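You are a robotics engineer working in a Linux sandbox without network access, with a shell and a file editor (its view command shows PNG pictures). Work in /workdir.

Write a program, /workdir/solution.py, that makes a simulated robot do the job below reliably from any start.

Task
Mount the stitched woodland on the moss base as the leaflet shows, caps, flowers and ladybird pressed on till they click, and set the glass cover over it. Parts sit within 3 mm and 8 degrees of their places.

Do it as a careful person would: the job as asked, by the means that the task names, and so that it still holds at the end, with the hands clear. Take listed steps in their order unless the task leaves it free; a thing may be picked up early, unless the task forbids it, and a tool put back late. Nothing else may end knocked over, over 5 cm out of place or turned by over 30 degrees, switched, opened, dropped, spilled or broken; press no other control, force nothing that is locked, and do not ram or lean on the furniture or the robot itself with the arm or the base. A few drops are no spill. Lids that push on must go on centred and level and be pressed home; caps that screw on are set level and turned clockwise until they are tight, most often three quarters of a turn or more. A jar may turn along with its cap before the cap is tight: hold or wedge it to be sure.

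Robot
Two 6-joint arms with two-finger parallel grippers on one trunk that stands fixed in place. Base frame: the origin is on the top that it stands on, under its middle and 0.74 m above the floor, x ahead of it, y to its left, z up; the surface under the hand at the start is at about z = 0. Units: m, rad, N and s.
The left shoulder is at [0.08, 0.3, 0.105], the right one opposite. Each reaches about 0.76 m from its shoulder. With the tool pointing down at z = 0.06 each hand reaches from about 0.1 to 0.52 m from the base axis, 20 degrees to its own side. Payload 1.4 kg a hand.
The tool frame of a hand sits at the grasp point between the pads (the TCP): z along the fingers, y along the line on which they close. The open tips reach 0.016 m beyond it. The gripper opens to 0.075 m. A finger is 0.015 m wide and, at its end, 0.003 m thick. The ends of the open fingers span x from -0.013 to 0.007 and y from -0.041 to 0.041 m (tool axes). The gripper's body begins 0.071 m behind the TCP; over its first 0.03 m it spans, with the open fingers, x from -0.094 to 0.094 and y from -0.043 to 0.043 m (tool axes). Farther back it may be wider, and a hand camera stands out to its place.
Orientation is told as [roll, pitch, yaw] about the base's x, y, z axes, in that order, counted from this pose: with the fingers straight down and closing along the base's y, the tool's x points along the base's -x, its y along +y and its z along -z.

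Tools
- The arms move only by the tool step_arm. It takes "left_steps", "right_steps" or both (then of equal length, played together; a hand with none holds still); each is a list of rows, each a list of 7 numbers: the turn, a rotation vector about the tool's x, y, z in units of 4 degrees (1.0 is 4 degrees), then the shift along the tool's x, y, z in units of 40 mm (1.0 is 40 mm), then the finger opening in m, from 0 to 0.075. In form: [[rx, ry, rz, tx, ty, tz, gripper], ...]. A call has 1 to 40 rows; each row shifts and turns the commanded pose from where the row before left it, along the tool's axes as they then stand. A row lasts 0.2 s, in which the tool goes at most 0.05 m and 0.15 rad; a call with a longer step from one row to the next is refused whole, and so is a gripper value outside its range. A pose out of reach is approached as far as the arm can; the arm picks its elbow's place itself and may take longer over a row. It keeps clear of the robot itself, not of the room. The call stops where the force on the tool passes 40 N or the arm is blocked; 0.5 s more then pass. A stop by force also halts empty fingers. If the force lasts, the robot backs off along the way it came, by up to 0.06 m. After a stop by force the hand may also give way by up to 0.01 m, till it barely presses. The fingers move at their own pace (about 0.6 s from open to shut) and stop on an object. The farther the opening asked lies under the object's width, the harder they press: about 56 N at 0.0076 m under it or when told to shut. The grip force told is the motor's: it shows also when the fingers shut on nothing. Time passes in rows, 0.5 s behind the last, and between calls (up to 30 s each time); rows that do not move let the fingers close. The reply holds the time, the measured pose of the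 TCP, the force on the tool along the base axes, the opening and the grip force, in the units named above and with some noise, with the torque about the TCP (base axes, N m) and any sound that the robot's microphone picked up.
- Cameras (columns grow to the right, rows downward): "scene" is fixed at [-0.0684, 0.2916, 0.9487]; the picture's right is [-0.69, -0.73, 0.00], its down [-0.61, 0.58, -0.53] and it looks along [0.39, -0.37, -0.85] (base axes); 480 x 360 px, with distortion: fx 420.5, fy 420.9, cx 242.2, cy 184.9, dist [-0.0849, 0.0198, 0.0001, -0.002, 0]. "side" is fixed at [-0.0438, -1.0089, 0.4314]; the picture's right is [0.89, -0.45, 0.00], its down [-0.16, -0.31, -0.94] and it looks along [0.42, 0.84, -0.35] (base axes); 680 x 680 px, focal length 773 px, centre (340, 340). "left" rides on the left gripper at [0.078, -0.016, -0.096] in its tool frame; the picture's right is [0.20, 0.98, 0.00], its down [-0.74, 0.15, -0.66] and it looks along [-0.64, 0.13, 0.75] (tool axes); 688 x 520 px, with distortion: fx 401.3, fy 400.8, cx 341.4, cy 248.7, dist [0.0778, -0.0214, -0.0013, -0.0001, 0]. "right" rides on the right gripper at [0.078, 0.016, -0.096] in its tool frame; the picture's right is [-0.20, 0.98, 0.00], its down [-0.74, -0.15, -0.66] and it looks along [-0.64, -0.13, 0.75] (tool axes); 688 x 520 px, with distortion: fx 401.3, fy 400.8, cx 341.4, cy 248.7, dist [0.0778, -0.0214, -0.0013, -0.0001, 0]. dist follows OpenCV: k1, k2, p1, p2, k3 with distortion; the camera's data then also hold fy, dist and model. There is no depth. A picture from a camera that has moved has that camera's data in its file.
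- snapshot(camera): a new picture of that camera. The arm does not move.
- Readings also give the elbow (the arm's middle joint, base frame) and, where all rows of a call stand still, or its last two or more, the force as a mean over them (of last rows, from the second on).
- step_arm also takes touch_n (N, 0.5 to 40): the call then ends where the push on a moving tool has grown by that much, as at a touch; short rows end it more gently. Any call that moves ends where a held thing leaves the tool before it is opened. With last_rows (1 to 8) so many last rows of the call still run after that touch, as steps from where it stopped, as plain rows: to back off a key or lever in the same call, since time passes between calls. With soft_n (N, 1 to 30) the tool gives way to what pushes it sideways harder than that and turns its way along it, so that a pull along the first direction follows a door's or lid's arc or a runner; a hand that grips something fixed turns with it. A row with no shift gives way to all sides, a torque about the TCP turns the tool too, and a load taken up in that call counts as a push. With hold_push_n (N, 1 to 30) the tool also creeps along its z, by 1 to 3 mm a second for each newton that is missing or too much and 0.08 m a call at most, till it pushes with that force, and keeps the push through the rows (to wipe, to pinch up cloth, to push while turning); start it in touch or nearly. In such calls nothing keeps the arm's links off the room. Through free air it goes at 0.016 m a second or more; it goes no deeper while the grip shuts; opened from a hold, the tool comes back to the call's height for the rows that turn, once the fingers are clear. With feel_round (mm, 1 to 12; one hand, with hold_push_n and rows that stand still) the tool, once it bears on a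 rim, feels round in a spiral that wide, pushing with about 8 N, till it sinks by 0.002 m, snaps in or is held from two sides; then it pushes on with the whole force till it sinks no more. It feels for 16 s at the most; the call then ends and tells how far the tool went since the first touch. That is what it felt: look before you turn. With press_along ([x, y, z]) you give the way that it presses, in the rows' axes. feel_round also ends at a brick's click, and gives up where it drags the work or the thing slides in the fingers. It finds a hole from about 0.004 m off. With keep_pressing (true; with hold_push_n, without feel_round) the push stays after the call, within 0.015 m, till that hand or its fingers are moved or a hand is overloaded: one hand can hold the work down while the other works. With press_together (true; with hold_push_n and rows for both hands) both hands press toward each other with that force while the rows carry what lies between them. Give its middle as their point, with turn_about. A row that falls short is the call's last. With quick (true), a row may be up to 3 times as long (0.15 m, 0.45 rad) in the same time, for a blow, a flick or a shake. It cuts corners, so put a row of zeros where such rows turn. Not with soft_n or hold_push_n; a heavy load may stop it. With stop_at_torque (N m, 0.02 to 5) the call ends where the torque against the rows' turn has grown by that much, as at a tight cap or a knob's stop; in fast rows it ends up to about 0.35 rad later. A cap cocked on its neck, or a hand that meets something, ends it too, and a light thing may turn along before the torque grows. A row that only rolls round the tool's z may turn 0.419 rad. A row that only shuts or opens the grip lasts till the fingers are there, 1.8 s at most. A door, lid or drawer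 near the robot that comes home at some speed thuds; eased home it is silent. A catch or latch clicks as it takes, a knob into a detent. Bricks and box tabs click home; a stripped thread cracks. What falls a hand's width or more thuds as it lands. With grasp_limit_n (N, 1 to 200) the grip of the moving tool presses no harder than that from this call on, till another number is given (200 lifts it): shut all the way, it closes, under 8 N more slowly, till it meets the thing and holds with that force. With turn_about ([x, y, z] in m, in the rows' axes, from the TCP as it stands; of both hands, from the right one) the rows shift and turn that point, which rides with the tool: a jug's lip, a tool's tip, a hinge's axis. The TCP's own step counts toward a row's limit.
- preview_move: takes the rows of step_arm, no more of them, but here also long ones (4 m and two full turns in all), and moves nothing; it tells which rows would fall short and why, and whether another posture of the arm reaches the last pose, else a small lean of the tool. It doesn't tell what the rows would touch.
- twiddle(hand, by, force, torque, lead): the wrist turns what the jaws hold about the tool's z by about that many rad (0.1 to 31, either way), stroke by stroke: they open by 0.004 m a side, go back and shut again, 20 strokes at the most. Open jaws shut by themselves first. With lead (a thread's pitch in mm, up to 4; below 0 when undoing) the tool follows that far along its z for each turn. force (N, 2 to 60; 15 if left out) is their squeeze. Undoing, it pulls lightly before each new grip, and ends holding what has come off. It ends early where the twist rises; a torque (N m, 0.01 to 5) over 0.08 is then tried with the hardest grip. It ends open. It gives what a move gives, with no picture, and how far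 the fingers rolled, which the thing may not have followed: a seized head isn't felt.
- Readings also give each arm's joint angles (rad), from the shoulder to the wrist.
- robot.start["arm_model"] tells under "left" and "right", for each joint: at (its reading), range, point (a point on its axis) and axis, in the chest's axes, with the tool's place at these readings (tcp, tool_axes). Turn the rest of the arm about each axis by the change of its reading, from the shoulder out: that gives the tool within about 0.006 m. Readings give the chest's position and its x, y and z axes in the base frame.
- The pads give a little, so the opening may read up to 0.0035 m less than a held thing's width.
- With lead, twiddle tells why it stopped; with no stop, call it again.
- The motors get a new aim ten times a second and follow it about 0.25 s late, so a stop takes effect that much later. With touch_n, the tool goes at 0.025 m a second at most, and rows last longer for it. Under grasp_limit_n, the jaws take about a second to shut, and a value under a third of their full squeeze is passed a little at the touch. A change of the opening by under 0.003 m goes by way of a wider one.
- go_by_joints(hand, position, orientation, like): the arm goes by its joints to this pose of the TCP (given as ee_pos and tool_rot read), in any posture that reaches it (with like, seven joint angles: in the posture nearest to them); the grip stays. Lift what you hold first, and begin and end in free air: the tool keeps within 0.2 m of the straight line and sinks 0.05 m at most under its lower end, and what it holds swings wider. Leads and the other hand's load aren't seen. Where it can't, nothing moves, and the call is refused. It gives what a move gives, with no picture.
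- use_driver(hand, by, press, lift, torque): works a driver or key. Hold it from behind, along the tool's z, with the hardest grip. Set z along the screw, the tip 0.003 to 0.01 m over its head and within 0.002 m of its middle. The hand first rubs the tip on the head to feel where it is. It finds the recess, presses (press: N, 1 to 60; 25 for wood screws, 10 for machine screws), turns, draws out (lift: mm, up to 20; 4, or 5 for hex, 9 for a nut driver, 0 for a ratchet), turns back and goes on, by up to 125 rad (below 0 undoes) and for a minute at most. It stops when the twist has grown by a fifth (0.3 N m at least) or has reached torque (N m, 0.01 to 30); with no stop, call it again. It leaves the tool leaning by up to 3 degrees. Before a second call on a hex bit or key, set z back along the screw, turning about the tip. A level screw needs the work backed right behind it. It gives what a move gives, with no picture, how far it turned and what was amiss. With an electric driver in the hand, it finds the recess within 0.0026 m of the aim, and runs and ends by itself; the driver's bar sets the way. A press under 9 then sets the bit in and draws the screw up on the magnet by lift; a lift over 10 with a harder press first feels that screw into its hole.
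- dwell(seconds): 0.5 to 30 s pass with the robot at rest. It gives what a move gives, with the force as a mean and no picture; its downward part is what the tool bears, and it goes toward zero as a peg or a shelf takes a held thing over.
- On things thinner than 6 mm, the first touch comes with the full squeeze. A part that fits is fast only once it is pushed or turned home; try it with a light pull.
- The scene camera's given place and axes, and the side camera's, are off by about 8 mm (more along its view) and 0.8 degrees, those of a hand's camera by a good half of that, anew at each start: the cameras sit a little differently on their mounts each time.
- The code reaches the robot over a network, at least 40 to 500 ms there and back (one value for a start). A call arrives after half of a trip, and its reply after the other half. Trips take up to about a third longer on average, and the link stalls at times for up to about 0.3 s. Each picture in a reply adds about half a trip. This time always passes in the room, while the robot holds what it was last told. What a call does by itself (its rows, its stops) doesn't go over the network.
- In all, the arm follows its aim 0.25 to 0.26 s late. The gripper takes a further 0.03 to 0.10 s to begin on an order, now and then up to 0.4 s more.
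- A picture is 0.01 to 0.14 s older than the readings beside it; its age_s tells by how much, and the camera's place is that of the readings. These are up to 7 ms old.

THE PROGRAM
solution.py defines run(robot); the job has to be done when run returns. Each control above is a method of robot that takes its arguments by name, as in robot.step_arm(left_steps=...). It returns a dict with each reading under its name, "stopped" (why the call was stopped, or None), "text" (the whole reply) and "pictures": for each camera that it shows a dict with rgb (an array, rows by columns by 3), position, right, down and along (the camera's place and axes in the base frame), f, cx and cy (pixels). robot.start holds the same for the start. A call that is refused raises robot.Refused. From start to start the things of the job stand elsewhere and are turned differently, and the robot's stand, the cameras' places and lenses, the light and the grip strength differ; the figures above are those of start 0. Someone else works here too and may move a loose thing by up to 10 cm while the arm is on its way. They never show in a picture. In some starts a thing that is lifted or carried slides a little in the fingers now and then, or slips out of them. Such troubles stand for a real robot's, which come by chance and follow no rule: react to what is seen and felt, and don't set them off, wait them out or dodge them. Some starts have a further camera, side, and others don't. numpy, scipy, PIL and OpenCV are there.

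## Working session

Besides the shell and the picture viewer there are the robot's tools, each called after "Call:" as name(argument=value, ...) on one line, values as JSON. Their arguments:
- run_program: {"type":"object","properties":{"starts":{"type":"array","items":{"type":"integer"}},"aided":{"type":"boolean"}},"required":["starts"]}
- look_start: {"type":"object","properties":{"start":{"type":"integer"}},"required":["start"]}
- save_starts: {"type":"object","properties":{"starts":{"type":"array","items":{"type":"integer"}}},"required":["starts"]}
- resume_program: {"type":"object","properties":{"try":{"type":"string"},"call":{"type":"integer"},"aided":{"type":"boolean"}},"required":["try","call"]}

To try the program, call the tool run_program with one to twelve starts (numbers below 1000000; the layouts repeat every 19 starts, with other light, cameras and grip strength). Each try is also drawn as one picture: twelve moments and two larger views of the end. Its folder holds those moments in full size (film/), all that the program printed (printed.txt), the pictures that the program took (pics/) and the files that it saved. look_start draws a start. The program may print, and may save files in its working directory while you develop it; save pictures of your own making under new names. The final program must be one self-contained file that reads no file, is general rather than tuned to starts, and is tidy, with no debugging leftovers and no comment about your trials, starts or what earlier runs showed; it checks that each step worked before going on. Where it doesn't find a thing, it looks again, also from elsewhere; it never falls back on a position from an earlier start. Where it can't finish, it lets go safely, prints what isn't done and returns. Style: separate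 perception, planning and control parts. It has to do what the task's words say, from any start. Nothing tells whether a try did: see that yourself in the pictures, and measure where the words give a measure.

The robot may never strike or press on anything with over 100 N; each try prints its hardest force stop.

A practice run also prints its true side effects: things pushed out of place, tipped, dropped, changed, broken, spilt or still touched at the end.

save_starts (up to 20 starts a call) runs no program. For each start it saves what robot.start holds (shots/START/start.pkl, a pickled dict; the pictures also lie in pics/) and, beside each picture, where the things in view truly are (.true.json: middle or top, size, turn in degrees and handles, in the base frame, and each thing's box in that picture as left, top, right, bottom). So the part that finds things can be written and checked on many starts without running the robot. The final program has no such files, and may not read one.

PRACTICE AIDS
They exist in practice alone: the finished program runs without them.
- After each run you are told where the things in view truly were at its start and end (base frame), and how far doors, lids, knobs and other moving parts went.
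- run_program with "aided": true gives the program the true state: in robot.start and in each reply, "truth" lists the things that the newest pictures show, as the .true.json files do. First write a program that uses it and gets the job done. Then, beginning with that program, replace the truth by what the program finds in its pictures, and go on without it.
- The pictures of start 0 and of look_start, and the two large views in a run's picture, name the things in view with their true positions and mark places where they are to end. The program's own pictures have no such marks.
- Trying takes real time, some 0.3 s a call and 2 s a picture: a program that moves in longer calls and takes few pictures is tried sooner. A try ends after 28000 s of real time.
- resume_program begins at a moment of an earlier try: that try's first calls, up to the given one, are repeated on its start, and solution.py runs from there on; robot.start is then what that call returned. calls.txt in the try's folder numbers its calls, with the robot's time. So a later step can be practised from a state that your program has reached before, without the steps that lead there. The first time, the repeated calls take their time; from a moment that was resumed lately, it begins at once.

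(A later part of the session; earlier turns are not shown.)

```bash
cd /workdir && cat nn/chain4.log | tail -5 && ls -la nn/*.u8 nn/*.pkl && ps aux | grep python | head && wc -l src/*.py && cat nn/chain4.sh
```

```text
154 of 154
 kept 48
276 of 276
 kept 60
289 of 289
-rw-r--r-- 1 agent agent   12452684 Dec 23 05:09 nn/poses2.pkl
-rw-r--r-- 1 agent agent  957365760 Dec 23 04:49 nn/real1.u8
-rw-r--r-- 1 agent agent  779916800 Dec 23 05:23 nn/real2.u8
-rw-r--r-- 1 agent agent  815692800 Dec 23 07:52 nn/real3.u8
-rw-r--r-- 1 agent agent  732692480 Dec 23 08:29 nn/real4.u8
-rw-r--r-- 1 agent agent 1465384960 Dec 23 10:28 nn/real5.u8
-rw-r--r-- 1 agent agent  636812800 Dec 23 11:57 nn/real6.u8
-rw-r--r-- 1 agent agent  100624721 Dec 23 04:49 nn/sprites.pkl
-rw-r--r-- 1 agent agent     378983 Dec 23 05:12 nn/w1.pkl
-rw-r--r-- 1 agent agent     378983 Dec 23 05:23 nn/w2.pkl
-rw-r--r-- 1 agent agent     640203 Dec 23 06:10 nn/w3.pkl
-rw-r--r-- 1 agent agent     640203 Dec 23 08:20 nn/w4.pkl
-rw-r--r-- 1 agent agent     640203 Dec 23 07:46 nn/w4a.pkl
-rw-r--r-- 1 agent agent     640203 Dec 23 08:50 nn/w5.pkl
-rw-r--r-- 1 agent agent     640203 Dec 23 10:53 nn/w6.pkl
agent    11249  0.0  0.0   7696  3216 ?        S    11:57   0:00 timeout 1500 python3 nn/lab3.py nn/real6.u8 18 18 40
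agent    11263  0.0  0.0   4320  2676 ?        S    11:57   0:00 grep python
    21 src/00_head.py
   121 src/10_geometry.py
   193 src/20_arm_model.py
   261 src/30_kit.py
   167 src/35_scene.py
    78 src/38_segmenter.py
   130 src/40_views.py
   213 src/45_calibration.py
   272 src/50_parts.py
   171 src/52_surroundings.py
   201 src/60_paths.py
   390 src/62_grips.py
   260 src/70_arm.py
   208 src/75_watching.py
   334 src/80_skills.py
   146 src/90_job.py
  1446 src/99_weights.py
  4612 total
cd /workdir
export SOLDIR=/workdir/frozen4 OMP_NUM_THREADS=1 OPENBLAS_NUM_THREADS=1
for s in 9 8 6 0 2 4 10 11 13 14 15 18; do ONLY=1 THR=2.5 timeout 1500 python3 nn/lab3.py nn/real6.u8 18 $s 40; cp v/lab.png v/lab18_$s.png; done
for s in 9 8 6 0 2 4 10 11 13 14 15 18; do ONLY=0 THR=10 timeout 1500 python3 nn/lab3.py nn/real7.u8 18 $s 60; done
echo labelled
```

```bash
cd /workdir && cat src/70_arm.py src/75_watching.py
```

```text
# =============================================================================================
# Control: moving the arms
# =============================================================================================

ROW_UNITS = np.repeat([4 * DEG, 0.04], 3)
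ROW_GRAIN = np.repeat([0.01 * DEG, 0.1 * MM], 3)     # the robot rounds each row to this


def step_between(a, b):
    """The turn and the shift, along its own axes, that take pose a to pose b."""
    step = inverse(a) @ b
    return np.r_[turn_vector(step), step[:3, 3]]


class Arm:
    """Moves one arm and keeps its Hand in the scene up to date.

    The joints are soft and have friction: each trails its aim by a dead band that grows with
    its load, and presses in proportion to how far the aim lies beyond that.
    """

    STIFFNESS = np.array([80, 80, 80, 10, 10, 10])               # N m per rad
    DEAD_BAND = MM * np.array([5.2, 3.8, 4, 7.5, 9.5, 10])
    LOAD_BAND = MM * np.array([0, 1.9, 2.1, 7, 15, 0])           # per N m
    DROOP = MM * np.array([0, 0.3, 0.5, 1, 7, 0])                # per N m
    GEAR_PLAY = MM * np.array([2.3, 0.8, 0.5, 0.6, 0.8, 1.3])
    JERK = MM * np.array([3, 4, 4, 1.5, 1.5])                    # the least a joint moves surely

    def __init__(self, robot, hand):
        self.robot, self.hand, self.name, self.side = robot, hand, hand.name, hand.side
        self.motors, self.slack = self.read_motors(robot.start), np.zeros(6)
        self.fingers = float(np.clip(robot.start[f"{self.name}_width"], 0, FULL_OPENING))
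        self.clicked, self.partner = False, None
        self.lose_aim()
        self.note(robot.start)

    def read_motors(self, reply):
        roll, pitch, yaw = reply[f"{self.name}_tool_rot"]
        return backward(self.side, shift(reply[f"{self.name}_ee_pos"])
                        @ turn_z(yaw) @ turn_y(pitch) @ turn_x(roll) @ TOOL_DOWN)

    def lose_aim(self):
        self.aim, self.aim_known = self.motors, False

    def note(self, reply):
        before, self.motors = self.motors, self.read_motors(reply)
        moved = abs(self.motors - before)
        self.slack = np.clip(self.slack + np.sign(self.trail) * moved * (moved > 2.5 * MM),
                             -self.GEAR_PLAY, self.GEAR_PLAY)
        self.hand.q, self.hand.opening = self.motors - self.slack, reply[f"{self.name}_width"]
        self.clicked |= any(sound in str(reply.get("heard")) for sound in ("snap", "click"))

    @property
    def trail(self):
        return self.aim - self.motors

    def lengths(self, aims):
        """How far the tool goes from each aim to the next, counting its turn."""
        tools = forward(self.side, aims)
        steps = np.array(list(map(step_between, tools, tools[1:])))
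        return np.maximum(norm(steps[:, :3], axis=1) / 3, norm(steps[:, 3:], axis=1))

    def send(self, aims):
        """Plays joint aims, one a row.  Raises Trouble if the robot stops or falls short."""
        aims = np.vstack([self.aim, np.clip(aims, JOINT_LOW, JOINT_HIGH)])
        aims = np.vstack([np.linspace(a, b, 2 + int(length / 0.045))[1:]
                          for a, b, length in zip(aims, aims[1:], self.lengths(aims))])
        for first in range(0, len(aims), 40):
            command, rows = forward(self.side, self.aim), []
            for tool in forward(self.side, aims[first:first + 40]):
                step = np.rint(step_between(command, tool) / ROW_GRAIN) * ROW_GRAIN
                command = command @ shift(step[3:]) @ turn(step[:3])
                rows.append([*(step / ROW_UNITS).tolist(), self.fingers])
            try:
                reply = self.robot.step_arm(**{f"{self.name}_steps": rows})
            except self.robot.Refused as refusal:
                raise Trouble(str(refusal)) from refusal
            self.aim = backward(self.side, command)
            self.note(reply)
            if reply["stopped"] or f"{self.name} hand out of reach" in reply["text"]:
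                self.lose_aim()
                if reply["stopped"]:
                    self.partner.note(reply)
                    self.partner.lose_aim()
                raise Trouble(reply["stopped"] or f"the {self.name} hand fell short of its aim")

    def fix_aim(self):
        """Gives the arm an absolute aim where it stands, as rows only ever change the aim."""
        q, side = np.clip(self.motors, JOINT_LOW + 0.02, JOINT_HIGH - 0.02), self.side
        r = forward(side, q) @ TOOL_DOWN
        angles = [np.arctan2(r[2, 1], r[2, 2]), -np.arcsin(r[2, 0]), np.arctan2(r[1, 0], r[0, 0])]
        position, angles = r[:3, 3].round(3).tolist(), np.round(angles, 3).tolist()
        like = np.array([-side * q[0], q[1], 0, q[2], q[3], side * q[4] + np.pi / 2, -side * q[5]])
        with suppress(self.robot.Refused):
            reply = self.robot.go_by_joints(hand=self.name, position=position, orientation=angles,
                                            like=like.tolist())
            self.aim = self.read_motors({f"{self.name}_ee_pos": position,
                                         f"{self.name}_tool_rot": angles})
            self.aim_known = not reply["stopped"]
            self.note(reply)

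    def strain(self, q, force):
        """How far the aim must lie beyond the joint angles for the pads to push with the force."""
        return force @ self.hand.kinematics.jacobian(q, PADS) / self.STIFFNESS

    def lead(self, q, way):
        """How far the aim must lead the joints at q for each to go its way, from -1 to 1."""
        burden = self.strain(q, -Z * self.hand.load.shape.weight) if self.hand.load else 0
        torques = gravity_torques(q)
        band = self.DEAD_BAND + self.LOAD_BAND * abs(torques + burden * self.STIFFNESS)
        return way * band - self.DROOP * torques - burden

    def ramp(self, start, end, pace):
        """Joint aims from start to end, eased, no row being longer than the pace (m)."""
        count = 2 + int(12 * self.lengths(np.linspace(start, end, 13)).max() / pace)
        speeds = np.r_[1, [2] * (count - 2), 1, 0.3]
        return list(start + (end - start) * (np.cumsum(speeds) / speeds.sum())[:, None])

    def follow(self, corners):
        """Goes by way of the joint angles, and comes to rest at the last."""
        aims = [self.aim] + [b + self.lead(b, np.clip((b - a) / 0.01, -0.9, 0.9))
                             for a, b in zip([self.motors, *corners], corners)]
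        pace = 0.04 if self.hand.load is None else 0.028
        self.send([aim for a, b in zip(aims, aims[1:]) for aim in self.ramp(a, b, pace)]
                  + 2 * aims[-1:])

    def glide(self, *tools, pace=6 * MM, force=0 * Z):
        """Moves the tool straight to each pose; at the last it may push with the force (N)."""
        poses = [self.hand.tool]
        for tool in tools:
            start = poses[-1]
            swing, way = np.split(step_between(start, tool), 2)
            count = 2 + int(max(norm(way), norm(swing) / 6) / pace)
            poses += [start @ shift(way * share) @ turn(swing * share)
                      for share in np.linspace(0, 1, count + 1)[1:]]
        path = self.hand.kinematics.motors(np.array(poses))
        if np.isnan(path).any() or joint_room(path[-1]) < -0.06:
            raise Trouble(f"out of the {self.name} hand's reach")
        ways = np.clip(np.diff(path, axis=0) * count / (2 * MM), -1, 1)
        aims = [self.motors + self.lead(self.motors, 0.8 * ways[0])]
        aims += [q + self.lead(q, way) + self.GEAR_PLAY * way for q, way in zip(path[1:], ways)]
        rising = np.linspace(0, 1, 2 + int(norm(force) / 5))[1:, None]
        self.send([*aims, *(aims[-1] + self.strain(path[-1], force) * rising)])

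    def trim(self, move, rows):
        """Moves some joints a little, while the others stay stuck by their friction."""
        way = np.sign(move)
        taut = way * np.clip(way * self.trail, *(way * self.lead(self.motors, way * [[0.9], [1.6]])))
        start = self.motors + np.where(way, taut, (self.trail + self.lead(self.motors, 0)) / 2)
        self.send([*np.linspace(start, start + move, rows), start + move])

    def settle(self, tool, point, tolerance, weights=np.eye(3)):
        """Trims the arm until a point that rides with the tool is where the pose puts it.

        The miss is weighted by the matrix.  Each try uses the few joints that promise the most.
        """
        for _ in range(6):
            miss = weights @ apply(tool - self.hand.tool, point)
            if norm(miss) < tolerance:
                return
            slopes, choices = weights @ self.hand.kinematics.jacobian(self.hand.q, point), []
            for used in itertools.product((0, 1), repeat=5):
                some = slopes[:, :5] * used
                move = np.linalg.solve(some.T @ some + 0.03 ** 2 * np.eye(5), some.T @ miss)
                left = np.r_[miss - some @ move, 0.03 * move, norm(some, axis=0) * self.JERK]
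                choices.append((norm(left), np.r_[move, 0]))
            self.trim(min(choices[1:], key=lambda choice: choice[0])[1], 3)
            tolerance *= 1.1

    def dip_slope(self, point):
        """How a point that rides with the tool moves when the shoulder alone turns."""
        return self.hand.kinematics.jacobian(self.hand.q, point)[:, 1]

    def dip(self, point, depth):
        """Lowers the point by the shoulder alone, which is the arm's most exact movement."""
        self.trim(np.eye(6)[1] * depth / -self.dip_slope(point)[2], 2 + int(abs(depth) / (2.5 * MM)))

    def press(self, force, rounds):
        """Presses down with the force (N), while the wrist wiggles round so that nothing jams."""
        strain = self.strain(self.hand.q, -Z * force)
        way = np.clip(strain / (4 * MM), -1, 1) * [0, 1, 1, 0, 0, 0]
        goal = self.motors + strain + self.lead(self.motors, way)
        share = np.linspace(0, 1, 6 * rounds + 2)[1:, None]
        aims = self.aim + (goal - self.aim) * np.minimum(1.3 * share, 1)
        circle = np.sin(2 * np.pi * rounds * share + [np.pi / 2, 0]) * [0.045, 0.037]
        aims[:, 3:5] += circle * np.minimum(2 * np.sin(np.pi * share), 1)
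        with suppress(Trouble):                      # a stop by force only ends the pressing
            self.send(aims)

    def relax(self):
        """Takes the tension out of the arm, so that it stays put when it lets go."""
        self.send(np.linspace(self.aim, self.motors, 4)[1:])

    def set_fingers(self, opening):
        opening = float(np.clip(opening, 0, FULL_OPENING))
        if opening != self.fingers:
            self.fingers = opening
            self.send([self.aim])

    def look(self):
        picture = self.robot.snapshot(camera=self.name)["pictures"][self.name]
        view = View(self.name, picture, self.hand.opening, self.hand.balance)
        self.motors = view.q
        self.hand.q = view.q = view.q - self.slack
        view.pose = self.hand.tool @ self.hand.kinematics.mount
        return view


class Arms:
    """Both arms, which make way for each other."""

    def __init__(self, robot, scene, rng):
        self.scene, self.rng = scene, rng
        self.of = {hand: Arm(robot, hand) for hand in scene.hands.values()}
        for arm in self:
            arm.partner = self.of[scene.other(arm.hand)]

    def __iter__(self):
        return iter(self.of.values())

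    def travel(self, arm, goal):
        """Goes to the joint angles by a free way."""
        if not joint_room(goal) > 0:
            raise Trouble(f"out of the {arm.name} hand's reach")
        space = Space(self.scene, arm.hand)
        if not arm.aim_known and space.clearance(arm.hand.q[None])[0] > 5 * MM:
            arm.fix_aim()
        arm.follow(plan_path(space, goal, self.rng))

    def park(self, arm, posture=PARKED):
        self.travel(arm, mirrored(arm.side, posture))

    def withdraw(self):
        for arm in self:
            with suppress(Trouble):
                self.park(arm)

    def go(self, arm, goal):
        """Travels, first sending the other arm aside if it is in the way."""
        other, balls = arm.partner, arm.hand.balls(goal)
        for gap, posture in ((0.1, PARKED), (0.05, ASIDE)):
            if not ball_gaps(balls, other.hand.balls(other.hand.q)).min() < gap:
                with suppress(NoWay):
                    return self.travel(arm, goal)
            self.park(other, posture)
        return self.travel(arm, goal)

    def aim_camera(self, arm, targets, liking, distances, ignore=(), berth=0.03):
        """Brings the camera to where it sees the target points; False if it cannot.

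        It stays the berth away from the other arm.
        """
        space = Space(self.scene, arm.hand, berth=berth)
        for q in itertools.islice(plan_looks(space, targets, liking, self.rng, distances, ignore), 3):
            with suppress(NoWay):
                self.travel(arm, q)
                return True
        return False


# =============================================================================================
# Control: looking for things with the hands' cameras
# =============================================================================================

# Postures of the left arm, high over everything, in which its camera covers the table.
SURVEY = np.array([(swivel, *rest) for swivels, rest in (
    ((0.75, 1.5), (-0.12, 1.44, 1.45, 0, 0)),
    ((1.35, 0.6, -0.15, -0.9), (0.03, 1.28, 1.45, -0.7, -1.65)),
    ((0, -0.75), (-0.12, 1.44, 1.45, 0, 0)),
    ((-1.3, -0.55, 0.2, 0.95), (-0.08, 1.45, 1.42, 0.85, 1.7))) for swivel in swivels])


def liking_for(elevation, others):
    """Rates lines of sight: short, near the elevation, and across the other ones."""
    def liking(lines):
        alike = abs(unit(lines) @ unit(np.reshape(others, (-1, 3))).T) ** 3
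        return (-4 * norm(lines, axis=1) - 1.5 * abs(np.arcsin(unit(lines)[:, 2]) - elevation)
                - alike.max(1, initial=0) - 0.2 * alike.sum(1))
    return liking


class Watcher:
    """Keeps the scene true to what the cameras see."""

    def __init__(self, scene, arms):
        self.scene, self.arms = scene, arms
        self.moss = None

    def survey(self):
        """Calibrates the arms and finds everything."""
        scene, views, tips = self.scene, [], []
        scene.set_clutter(unknown_clutter())
        for arm in self.arms:
            arm.follow([arm.aim - [0, 0.5, 0.05, 0, 0, 0]])
            tips.append(arm.look())
            self.arms.park(arm)
            tips.append(arm.look())
        for arm in self.arms:
            arm.set_fingers(0)
            own = list(self.sweep(arm))
            arm.hand.balance = colour_balance([view.rgb for view in own])
            for view in own:
                view.balance = arm.hand.balance
            views += own
        self.calibrate(views, tips)
        scene.holder = find_holder(views)
        scene.set_clutter(map_clutter(views))
        self.seek(scene.parts, views)
        scene.set_clutter(map_clutter(views))

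    def sweep(self, arm):
        for q in mirrored(arm.side, SURVEY):
            self.arms.go(arm, q)
            yield arm.look()

    def calibrate(self, views, tips):
        """Looks at the empty base from many sides and fits the errors of both arms."""
        near = guess_place(views, BASE, BASE_HEIGHT, BASE_RADIUS)
        if near is None:
            raise Trouble("the moss base is not in sight")
        calibration = Calibration()
        for view in views:
            calibration.add(view, near)
        for arm in self.arms:
            arm.set_fingers(FULL_OPENING)
            lines = []
            while len(lines) < (6 if calibration.sightings(arm.name) >= 5 else 12) and \
                    self.arms.aim_camera(arm, near[None], liking_for(0.9, lines), (0.2, 0.6)):
                views.append(arm.look())
                tips.append(views[-1])
                calibration.add(views[-1], near)
                lines.append(views[-1].eye - near)
            arm.set_fingers(0)
            self.arms.park(arm)
        if not all(map(calibration.sightings, SIDES)):
            raise Trouble("the sockets of the moss base are not in sight")
        calibration.finish(tips)
        self.scene.base, self.moss = calibration.base, learn_moss(calibration)
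        for arm in self.arms:
            arm.hand.kinematics = calibration.arms[arm.name]
        for view in views:
            view.shed()

    def look_at(self, point, views, distances=(0.2, 0.6)):
        """A new view of the point, from another side than the views; None if there is none."""
        lines = [view.eye - point for view in views if view.material_at(view.project(point)) != ROBOT]
        for arm in sorted(self.arms, key=lambda arm: norm(point - swivel_point(arm.side))):
            if arm.hand.load is None and self.arms.aim_camera(arm, point[None] + 0.02 * Z,
                                                              liking_for(1.0, lines), distances):
                return arm.look()
        return None

    def seek(self, parts, views, near=None, patience=14):
        """Looks about until the parts are found and seen from sides that differ enough."""
        scene, tried = self.scene, []
        scene.sought = parts
        while True:
            for part in parts:
                part.pose = None
            hints = find_parts(scene, parts, views, 0.52 - 0.015 * len(tried)) if views else []
            parts = [part for part in parts
                     if part.pose is None or not is_well_seen(part, views)]
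            if not parts or len(tried) >= patience:
                break
            hints += [part.middle for part in parts if part.pose is not None]
            for _ in range(1 if hints else 2):
                tried.append(next_place(scene, views, hints, tried, near))
                view = self.look_at(tried[-1], views)
                views += [view.shed()] if view else []
        scene.sought = []

    def seek_again(self, part):
        """Looks for a lost part, beginning where it last was."""
        self.seek([part], [], None if part.pose is None else part.middle * [1, 1, 0])
        part.mounted = self.scene.is_seated(part)

    def confirm(self, part, view):
        """Refits a resting part in a new view."""
        shape = self.scene.exposed(part.shape, part.pose)
        seen = fit_pose(shape, [view], part.pose, NEARLY_KNOWN)
        if agreement(shape, [view], seen) < 0.35:
            raise Lost(f"the {part.name} is not where it was", part)
        part.pose = seen

    def check_on(self, part):
        """Goes to see whether a resting part is still there."""
        view = self.look_at(part.pose[:3, 3], [], (0.25, 0.6))
        if view:
            self.confirm(part, view)

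    def check_seated(self, part, view):
        """Makes sure that a part that has been let go sits in its place."""
        shape, view.doubt = part.shape.without_foot, 0.3
        doubt = ON_PLINTH if part.shape.kind == "cover" else IN_SEAT
        seat = part.shape.nearest_alike(self.scene.seat(part), part.pose)
        part.pose = fit_pose(shape, [view], seat, doubt, seat, (4, 2, 1.5))
        shows = agreement(shape, [view], part.pose) > 0.22 or not is_absent(shape, [view], seat)
        part.mounted = self.scene.is_seated(part) and (part.clicked or shows)
        if not part.mounted:
            raise Lost(f"the {part.name} does not sit in its place", part)
        part.pose = fit_pose(shape, [view], seat, doubt * [1, 1, 0.05, 1, 1, 1], seat, (3, 1.5))

    def check_cover(self, cover):
        """Makes sure, from two sides, that the cover's knob stands over the middle of the base."""
        lines, targets = [], apply(self.scene.seat(cover), [0 * Z, cover.shape.height * Z])
        for arm in self.arms:
            if self.arms.aim_camera(arm, targets, liking_for(0.8, lines), (0.3, 0.6),
                                    self.scene.parts):
                view = self.watch_base(arm)
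                lines.append(view.eye - targets[0])
                if view.material_at(view.project(targets[1] - 0.012 * Z)) != ROBOT:
                    self.check_seated(cover, view)

    def seek_base(self):
        """Finds the base anew, after it has been moved."""
        scene, views, near = self.scene, [], self.scene.base[:3, 3]
        for _ in range(6):
            view = self.look_at(near, views, (0.3, 0.6))
            if view:
                views.append(view)
                place = guess_place(views, BASE, BASE_HEIGHT, BASE_RADIUS)
                near = near if place is None else place
                if self.track_base(view, scene.base) or self.track_base(view, shift(near)):
                    return
        raise BaseMoved("the moss base is not in sight")

    def track_base(self, view, guess):
        """Brings the base's pose up to date; False if the view does not show it near the guess."""
        pose = locate_base(view, guess, self.moss)
        if pose is not None:
            self.scene.move_base(pose)
        return pose is not None

    def glance_at_base(self, arm):
        view = arm.look()
        self.track_base(view, self.scene.base)
        return view

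    def watch_base(self, arm):
        """A view of the base, which has to be about where it was."""
        view = self.glance_at_base(arm)
        if not may_show_base(view, self.scene.base):
            raise BaseMoved("the moss base is not where it was")
        return view

    def measure_load(self, hand, views):
        """Refits how the load lies in the hand, unless the views show it too poorly for that."""
        part, believed = hand.load, hand.tool @ hand.hold
        for view in views:
            view.doubt = 8.0 if len(views) > 1 and view.hand != hand.name else 0.1
        pose, score = fit_held(hand, views)
        needed = min(0.75 * hand.certainty, agreement(part.shape, views, believed) + 0.2)
        if score > max(needed, 0.2):
            hand.hold, hand.certainty = inverse(hand.tool) @ pose, score
        elif is_absent(part.shape, views, believed):
            raise Slipped(f"the {part.name} has slipped in the {hand.name} hand")
        part.pose = hand.tool @ hand.hold

    def measure_cover(self, hand, view):
        """Refits, in a view from the other hand, how the cover hangs in this one."""
        cover = hand.load
        pose = fit_pose(cover.shape, [view], hand.tool @ hand.hold, HANGING,
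                        reaches=(16, 12, 8, 4, 2, 2))
        if agreement(cover.shape, [view], pose) < 0.2:
            raise Slipped("the cover does not hang as it should")
        cover.pose, hand.hold = pose, inverse(hand.tool) @ pose
```

```bash
cd /workdir && cat src/80_skills.py src/90_job.py
```

```text
# =============================================================================================
# Control: handling the parts
# =============================================================================================

LIGHT_PUSH, FIRM_PUSH = 13, 23       # N

# Where a part is offered to its seat in successive tries: towards the camera, and across.
OFFERS = MM * np.array([[0, 0], [0, 0], [0, 0], [-1.8, 0], [1.8, 0], [0, 1.8], [0, -1.8]])


class Handler:
    """Picks parts up, passes them on and puts them down."""

    def __init__(self, scene, arms, watcher, rng):
        self.scene, self.arms, self.watcher, self.rng = scene, arms, watcher, rng

    def give_up_grip(self, arm, part, grip, tool, reason):
        with suppress(Trouble):
            arm.glide(tool @ grip.retreat)
        raise Lost(f"the {arm.name} hand {reason} the {part.name}", part)

    def move_in(self, arm, part, grip, tool, depth=0.0):
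        """Moves the open fingers round the part, and then that far down to feel for the ground."""
        way = [tool @ grip.retreat @ shift(4 * MM * Z), tool]
        arm.glide(*way, *[shift(-Z * depth) @ tool] * bool(depth))
        miss = apply(arm.hand.tool - tool, PADS)
        if norm(np.r_[miss[:2], max(miss[2], -miss[2] - depth)]) > 0.012:
            self.give_up_grip(arm, part, grip, tool, "came against something by")

    def reach_round(self, arm, part, grip, tool):
        """Moves the open fingers round a resting part; returns the tool pose at which to shut.

        Beside a low part the tips feel for the ground, which tells the part's height best.
        """
        tips = finger_corners(arm.fingers)
        ground = apply(part.pose, part.shape.corners)[:, 2].min()
        over = apply(tool, tips)[:, 2].min() - ground
        if over > 8 * MM or self.scene.is_engaged(part):
            self.move_in(arm, part, grip, tool)
            return tool
        self.move_in(arm, part, grip, tool, over + 7 * MM)
        higher = apply(arm.hand.tool, tips)[:, 2].min() + 0.5 * MM - ground
        if higher > 7 * MM:
            self.give_up_grip(arm, part, grip, tool, "came down on something by")
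        part.pose, tool = shift(Z * higher) @ [part.pose, tool]
        return self.line_up(arm, part, grip, tool)

    def line_up(self, arm, part, grip, tool):
        """The tool pose at which to shut, corrected by a look at the part between the fingers."""
        arm.settle(tool, PADS, 2 * MM)
        view = arm.look()
        seen = fit_pose(part.shape, [view], part.pose, NEARLY_KNOWN, reaches=(12, 8, 4, 2, 2))
        if agreement(part.shape, [view], seen) > 0.45:
            pads = apply(inverse(part.pose) @ tool, PADS)
            tool, part.pose = shift(apply(seen - part.pose, pads) * [1, 1, 0]) @ tool, seen
        elif is_absent(part.shape, [view], part.pose):
            self.give_up_grip(arm, part, grip, tool, "has lost sight of")
        return tool

    def close_on(self, arm, part, grip, tool, shortfall=0.0):
        """Shuts the fingers at the tool pose and checks what they hold."""
        hand = arm.hand
        arm.settle(tool, PADS, 1.4 * MM)
        x, _, z = apply(inverse(hand.tool) @ tool, PADS) - PADS
        with suppress(Trouble):                      # the jolt may count as a stop by force
            arm.set_fingers(0)
        if not -4.2 * MM < hand.opening - grip.width < 5 * MM:
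            arm.set_fingers(max(grip.width, hand.opening) + 0.012)
            self.give_up_grip(arm, part, grip, tool, "did not get hold of")
        hand.load, hand.grip, hand.certainty, arm.clicked = part, grip, 0.0, part.clicked
        hand.hold = shift([x, 0, z + shortfall]) @ inverse(grip.pose)

    def let_go(self, arm, opening):
        """Opens the fingers and draws them back from the part."""
        hand, part = arm.hand, arm.hand.load
        arm.relax()
        arm.set_fingers(opening)
        part.pose, hand.load = hand.tool @ hand.hold, None
        with suppress(Trouble):
            arm.glide(hand.tool @ hand.grip.retreat, pace=8 * MM)

    def pick(self, arm, part, grip, reach):
        """Takes hold of the part and lifts it, unless it is already partly in its seat."""
        hand, cover = arm.hand, self.scene.part("cover")
        before = part.pose
        if not cover.mounted and cover.pose is not None \
                and norm(reach.tool[:2, 3] - cover.pose[:2, 3]) < COVER_RADIUS + 0.15:
            self.watcher.check_on(cover)
        arm.set_fingers(reach.opening)
        self.arms.go(arm, hand.kinematics.motors(reach.tool @ grip.retreat))
        if part is not cover:
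            self.watcher.confirm(part, arm.look())
        tool = self.reach_round(arm, part, grip, part.pose @ inverse(before) @ reach.tool)
        self.close_on(arm, part, grip, tool, reach.shortfall)
        if part is cover or not self.scene.is_engaged(part):
            arm.glide(shift(part.shape.lift) @ hand.tool, pace=8 * MM)
            part.pose = hand.tool @ hand.hold
            if part is not cover:
                self.watcher.measure_load(hand, [arm.look()])

    def reach_for(self, hand, pose):
        """How the hand can leave its load, as it holds it, at the pose."""
        grip = replace(hand.grip, pose=inverse(hand.hold))
        reach = plan_reaches(self.scene, hand, hand.load, pose, [grip])[0]
        if reach.tool is None:
            raise NoWay(f"no room for the {hand.name} hand to put the {hand.load.name} down")
        return reach

    def carry_over(self, arm, reach):
        hand = arm.hand
        self.arms.go(arm, hand.kinematics.motors(shift(hand.load.shape.lift) @ reach.tool))

    def lower(self, arm, reach):
        """Leaves the load on the table, and looks how it has come to lie."""
        hand, part = arm.hand, arm.hand.load
        self.carry_over(arm, reach)
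        arm.glide(shift(6 * MM * Z) @ reach.tool, shift(-4 * MM * Z) @ reach.tool)
        self.let_go(arm, reach.opening)
        part.pose = shift(-Z * apply(part.pose, part.shape.corners)[:, 2].min()) @ part.pose
        if part.shape.kind == "cover":
            self.watcher.check_on(part)
        else:
            self.watcher.confirm(part, arm.look())

    def set_down(self, arm, spot):
        self.lower(arm, self.reach_for(arm.hand, spot))

    def put_away(self, arm):
        """Sets the load down wherever, and in whichever way, that can be done."""
        hand, part = arm.hand, arm.hand.load
        for rest in np.roll(part.shape.rests, -part.shape.has_peg, 0):
            for spot in free_spots(self.scene, part, rest, [hand], self.rng)[:15]:
                with suppress(NoWay):
                    return self.set_down(arm, spot)
        self.lower(arm, plan_release(self.scene, hand, self.rng))
        raise Lost(f"the {part.name} had to be left to topple", part)

    def slide(self, part, push):
        """Pushes the part over the table, with the finger tips just touching that."""
        arm = self.arms.of[push.hand]
        way = (push.end - push.start)[:3, 3]
        arm.set_fingers(push.opening)
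        self.arms.go(arm, push.hand.kinematics.motors(shift(PUSH_LIFT) @ push.start))
        self.watcher.confirm(part, arm.look())
        arm.glide(shift(-9 * MM * Z) @ push.start)
        rise = (push.hand.tool - push.start)[2, 3] + MM
        arm.glide(shift(Z * rise) @ push.start, shift(Z * rise) @ push.end)
        part.pose = push.spot
        with suppress(Trouble):
            arm.glide(shift(-0.012 * unit(way)) @ push.hand.tool,
                      shift(PUSH_LIFT - 0.012 * unit(way)) @ push.end)
        self.watcher.seek_again(part)

    def hand_over(self, giver, grips):
        taker, part = giver.partner, giver.hand.load
        for grip in grips:
            meeting = plan_meeting(self.scene, giver.hand, giver.hand.hold @ grip.pose, self.rng)
            if meeting is not None:
                break
        else:
            raise Trouble(f"the hands cannot meet at the {part.name}")
        self.arms.go(giver, meeting)
        taker.set_fingers(grip.width + 0.016)
        planned = giver.hand.tool @ giver.hand.hold @ grip.pose
        self.arms.travel(taker, taker.hand.kinematics.motors(planned @ grip.retreat))
        view = taker.look()
        self.watcher.measure_load(giver.hand, [giver.look(), view])
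        if norm(turn_vector(inverse(planned) @ part.pose @ grip.pose)) > 10 * DEG:
            raise Trouble(f"the {part.name} has swung round in the {giver.name} hand")
        view.doubt = 0.1
        tool = fit_pose(part.shape, [view], part.pose, OFFERED) @ grip.pose
        giver.hand.certainty = 0.0                   # the taker may brush against the part
        self.move_in(taker, part, grip, tool)
        self.close_on(taker, part, grip, tool)
        self.let_go(giver, giver.hand.opening + 9 * MM)
        self.watcher.measure_load(taker.hand, [taker.look(), giver.look()])


class Fitter:
    """Puts the part that a hand holds in its seat."""

    def __init__(self, scene, arms, watcher, handler):
        self.scene, self.arms, self.watcher, self.handler = scene, arms, watcher, handler

    def tool_for(self, hand, height):
        """The tool pose that puts the load upright at the height over its seat."""
        goal = hand.load.shape.nearest_alike(self.scene.seat(hand.load), hand.tool @ hand.hold)
        return goal @ shift(Z * height) @ inverse(hand.hold)

    def offset(self, hand):
        """Where the load's foot is in the frame of its seat."""
        return (inverse(self.scene.seat(hand.load)) @ hand.tool @ hand.hold)[:3, 3]

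    def observe(self, arm):
        """A view in which the base and the arm's load are measured anew."""
        if arm.hand.load.shape.kind == "cover":
            view = self.watcher.watch_base(arm.partner)
            self.watcher.measure_cover(arm.hand, view)
        else:
            view = self.watcher.watch_base(arm)
            self.watcher.measure_load(arm.hand, [view])
        return view

    def offer_up(self, arm, offer, hover, depth):
        """Lines the load up over the mouth of its seat, and dips it that deep into the mouth.

        Returns the view by which it went.
        """
        hand, entry = arm.hand, arm.hand.load.shape.entry
        for _ in range(4):
            view = self.observe(arm)
            foot, across = hand.hold[:3, 3], hand.tool[:3, 1]
            slope = arm.dip_slope(foot) / arm.dip_slope(foot)[2]
            tool = (shift(hover * slope + offer @ [np.cross(Z, across), across])
                    @ self.tool_for(hand, entry))
            if norm(apply(tool - hand.tool, foot)) < 5 * MM \
                    and norm(turn_vector(inverse(tool) @ hand.tool)) < 3 * DEG:
                break
            arm.glide(tool)
        arm.settle(tool, foot, 0.45 * MM, np.eye(3) - 0.9 * np.outer(slope, Z))
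        arm.dip(foot, self.offset(hand)[2] - entry + depth)
        return view

    def hold_by_touch(self, hand, view):
        """The hold, corrected along the line of sight, if the load rests on its seat's rim."""
        sight = (hand.tool @ hand.hold)[:3, 3] - view.eye
        too_high = np.clip(self.offset(hand)[2] - hand.load.shape.entry, -6 * MM, 6 * MM)
        return inverse(hand.tool) @ shift(-sight * too_high / sight[2]) @ hand.tool @ hand.hold

    def is_stuck(self, arm):
        """Tries with a light pull whether the load is caught in its seat; lifts it a bit if not."""
        arm.relax()
        height = self.offset(arm.hand)[2]
        arm.dip(arm.hand.hold[:3, 3], -6 * MM)
        return self.offset(arm.hand)[2] < height + 2 * MM

    def press_home(self, arm):
        """Presses on a load that is caught in its seat; True if it may have gone home."""
        arm.press(FIRM_PUSH, 3)
        return arm.hand.load.shape.has_peg or arm.clicked

    def try_seat(self, arm, offer):
        """Offers the load to its seat once and presses it home if it enters; True if it did."""
        hand, shape, arm.clicked = arm.hand, arm.hand.load.shape, False
        self.offer_up(arm, offer, 4 * MM, 9 * MM)
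        arm.press(LIGHT_PUSH, 2)
        if shape.snaps_on and not arm.clicked:
            arm.press(FIRM_PUSH, 1)
        if shape.snaps_on and arm.clicked:
            return True
        view = self.watcher.glance_at_base(arm)
        if shape.has_peg and self.offset(hand)[2] < shape.entry / 2:
            arm.press(FIRM_PUSH, 1)
            return True
        hold = self.hold_by_touch(hand, view)
        if self.is_stuck(arm):
            return self.press_home(arm)
        hand.hold = hold
        return False

    def withdraw_load(self, arm):
        """Lifts the load clear of its seat; if it is caught there, presses it home instead."""
        hand, part = arm.hand, arm.hand.load
        if not hand.bears_weight and self.offset(hand)[2] < part.shape.entry \
                and self.is_stuck(arm) and self.press_home(arm):
            self.release(arm, hand.opening + 9 * MM)
        else:
            arm.glide(shift(part.shape.lift - Z * self.offset(hand)[2]) @ hand.tool)
            part.pose = hand.tool @ hand.hold

    def mount(self, arm):
        hand, part = arm.hand, arm.hand.load
        if self.scene.is_engaged(part):
            return self.withdraw_load(arm)
        reach = self.handler.reach_for(hand, self.scene.seat(part))
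        self.handler.carry_over(arm, reach)
        offers = OFFERS if part.shape.has_peg or part.failures else OFFERS[:3]
        if not any(self.try_seat(arm, offer) for offer in offers):
            arm.glide(self.tool_for(hand, part.shape.lift[2]))
            raise Slipped(f"the {part.name} did not go home")
        self.release(arm, reach.opening)

    def release(self, arm, opening):
        """Lets go of a part in its seat, and looks whether it sits."""
        part = arm.hand.load
        self.handler.let_go(arm, opening)
        part.pose = part.shape.nearest_alike(self.scene.seat(part), part.pose)
        part.clicked = part.shape.snaps_on and arm.clicked
        part.mounted = self.scene.is_seated(part)
        if part.shape.kind == "cover":
            self.arms.withdraw()
            self.watcher.check_cover(part)
        else:
            self.watcher.check_seated(part, self.watcher.glance_at_base(arm))

    def post(self, observer):
        """Sends an arm to where it sees the base and the space over it."""
        lines, middle = [], self.scene.base[:3, 3]
        observer.set_fingers(0)
        for elevation in (0.75, 0.9, 0.6, 0.9):
            if self.arms.aim_camera(observer, middle + [0 * Z, 0.08 * Z],
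                                    liking_for(elevation, lines), (0.3, 0.7), self.scene.parts, 0.06):
                view = observer.look()
                if locate_base(view, self.scene.base, self.watcher.moss) is not None:
                    return
                lines.append(view.eye - middle)
        raise BaseMoved("the moss base does not show under the cover")

    def try_cover(self, arm, offer):
        """Lowers the cover onto the base once; True if its rim went round the moss."""
        hand, shape = arm.hand, arm.hand.load.shape
        view = self.offer_up(arm, offer, 6 * MM, 4 * MM)
        arm.glide(self.tool_for(hand, 7 * MM), self.tool_for(hand, 0), pace=3 * MM,
                  force=-Z * shape.weight)
        if self.offset(hand)[2] < shape.entry / 2:
            return True
        hand.hold = self.hold_by_touch(hand, view)
        arm.glide(shift(0.012 * Z) @ hand.tool)
        return False

    def set_cover(self, arm):
        """Lowers the cover over the woodland in stages, watched by the other hand's camera."""
        hand, cover = arm.hand, arm.hand.load
        reach = self.handler.reach_for(hand, self.scene.seat(cover))
        self.handler.carry_over(arm, reach)
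        self.post(arm.partner)
        for height in (0.135, 0.08, 0.03):
            self.observe(arm)
            arm.glide(self.tool_for(hand, self.offset(hand)[2]), self.tool_for(hand, height))
        if not any(self.try_cover(arm, offer) for offer in OFFERS):
            raise Slipped("the cover did not go down round the moss")
        self.release(arm, reach.opening)


# =============================================================================================
# The job
# =============================================================================================

LEAFLET_STEPS = (("acorn", "snail"), ("stalk",), ("fern", "stem"), ("cap", "flower"),
                 ("ladybird",), ("cover",))
TRIES_AT_A_TIME, MOST_FAILURES = 3, 12


class Job:
    def __init__(self, robot):
        self.scene, self.rng = Scene(), np.random.default_rng(0)
        self.arms = Arms(robot, self.scene, self.rng)
        self.watcher = Watcher(self.scene, self.arms)
        self.handler = Handler(self.scene, self.arms, self.watcher, self.rng)
        self.fitter = Fitter(self.scene, self.arms, self.watcher, self.handler)
        self.troubles = []           # those from which it has still to recover, the latest last

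    def follow(self, part, route):
        """Does the next stage of the route."""
        arm = self.arms.of[route.hand]
        if route.pick:
            self.handler.pick(arm, part, route.grip, route.pick)
        elif route.takers:
            self.handler.hand_over(arm, route.takers)
        elif route.spot is not None:
            self.handler.set_down(arm, route.spot)
        elif part.shape.kind == "cover":
            self.fitter.set_cover(arm)
        else:
            self.fitter.mount(arm)

    def clear_way(self, part):
        """Puts aside a loose part that keeps the hands from this one, or else moves this one."""
        loose = sorted((other for other in self.scene.resting()
                        if other is not part and not other.mounted),
                       key=lambda other: ball_gaps(placed(other.pose, other.shape.balls),
                                                   np.r_[part.middle, 0][None]).min())[:4]
        groups = [[other] for other in loose] + [loose[:2], loose]
        blockers = (other for group in groups
                    if RoutePlanner(self.scene, part, self.rng, group).plan().hand
                    for other in group)
        for other in itertools.chain(blockers, [part]):
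            route = RoutePlanner(self.scene, other, self.rng).plan_aside(part.middle)
            if route.hand:
                self.follow(other, route)
                return self.follow(other, replace(route, pick=None))
        push = RoutePlanner(self.scene, part, self.rng).plan_push()
        if push is None:
            raise Trouble(f"no hand can bring the {part.name} to its place")
        self.handler.slide(part, push)

    def advance(self, part):
        """Brings the part one stage nearer to its seat."""
        if part.pose is None:
            raise Lost(f"the {part.name} has not been found", part)
        route = RoutePlanner(self.scene, part, self.rng).plan()
        if route.hand:
            self.follow(part, route)
        elif part in self.scene.resting():
            self.clear_way(part)
        else:
            raise Slipped(f"the {part.name} cannot be mounted as it is held")

    def secure_load(self, arm, trouble):
        """Makes sure that the hand still holds its load, and frees it if it holds badly."""
        hand, part = arm.hand, arm.hand.load
        part.pose = hand.tool @ hand.hold
        arm.send([arm.aim] * 4)
        if hand.opening < 1.5 * MM:
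            hand.load = None
            raise Lost(f"the {part.name} has dropped out of the {arm.name} hand", part)
        if part is arm.partner.hand.load:
            self.handler.let_go(arm, hand.opening + 9 * MM)
            return
        if self.scene.has_seat(part) and norm(self.fitter.offset(hand)) < norm(part.shape.lift):
            self.fitter.withdraw_load(arm)
        if isinstance(trouble, Slipped) and hand.load:
            self.handler.put_away(arm)

    def recover(self, trouble):
        """Finds out how things stand after the trouble."""
        for arm in self.arms:
            if arm.hand.load:
                self.secure_load(arm, trouble)
        if isinstance(trouble, BaseMoved):
            self.arms.withdraw()
            self.watcher.seek_base()
        if isinstance(trouble, Lost) and trouble.part not in self.scene.loads():
            self.watcher.seek_again(trouble.part)

    def work_on(self, part):
        """Tries a few times to mount the part, and ends with empty hands if it can."""
        limit = min(part.failures + TRIES_AT_A_TIME, MOST_FAILURES)
        for _ in range(40):
            holders = [arm for arm in self.arms if arm.hand.load]
            try:
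                if self.troubles:
                    self.recover(self.troubles[-1])
                    self.troubles.pop()
                elif holders and (part.failures >= limit or holders[0].hand.load is not part):
                    self.handler.put_away(holders[0])
                elif part.mounted or part.failures >= limit:
                    return
                else:
                    self.advance(part)
            except Trouble as trouble:
                print(f"Setback: {trouble}.")
                part.mishaps += ([arm.hand.tool for arm in self.arms],)
                self.troubles = self.troubles + [trouble] if len(self.troubles) < 4 else []

    def is_due(self, part):
        """Whether the part is still to be mounted and all that must go before it is."""
        if part.shape.kind == "cover":
            return all(other.mounted != (other is part) for other in self.scene.parts)
        return not part.mounted and self.scene.has_seat(part)

    def assemble(self):
        """Goes through the leaflet's steps, coming back to parts that gave trouble."""
        parts = []
        for kinds in LEAFLET_STEPS:
            parts += [part for part in self.scene.parts if part.shape.kind in kinds]
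            for part in filter(self.is_due, parts * 3):
                self.work_on(part)

    def finish(self):
        """Puts down whatever is still held, and takes the hands away."""
        for arm in self.arms:
            if arm.hand.load:
                with suppress(Trouble):
                    self.handler.put_away(arm)
        self.arms.withdraw()


def run(robot):
    job = Job(robot)
    try:
        job.watcher.survey()
        job.assemble()
    except Trouble as trouble:
        print(f"Giving up: {trouble}.")
    job.finish()
    missing = [part.name for part in job.scene.parts if not part.mounted]
    print(f"Not done: {', '.join(missing)}." if missing else "The woodland is mounted and covered.")
```

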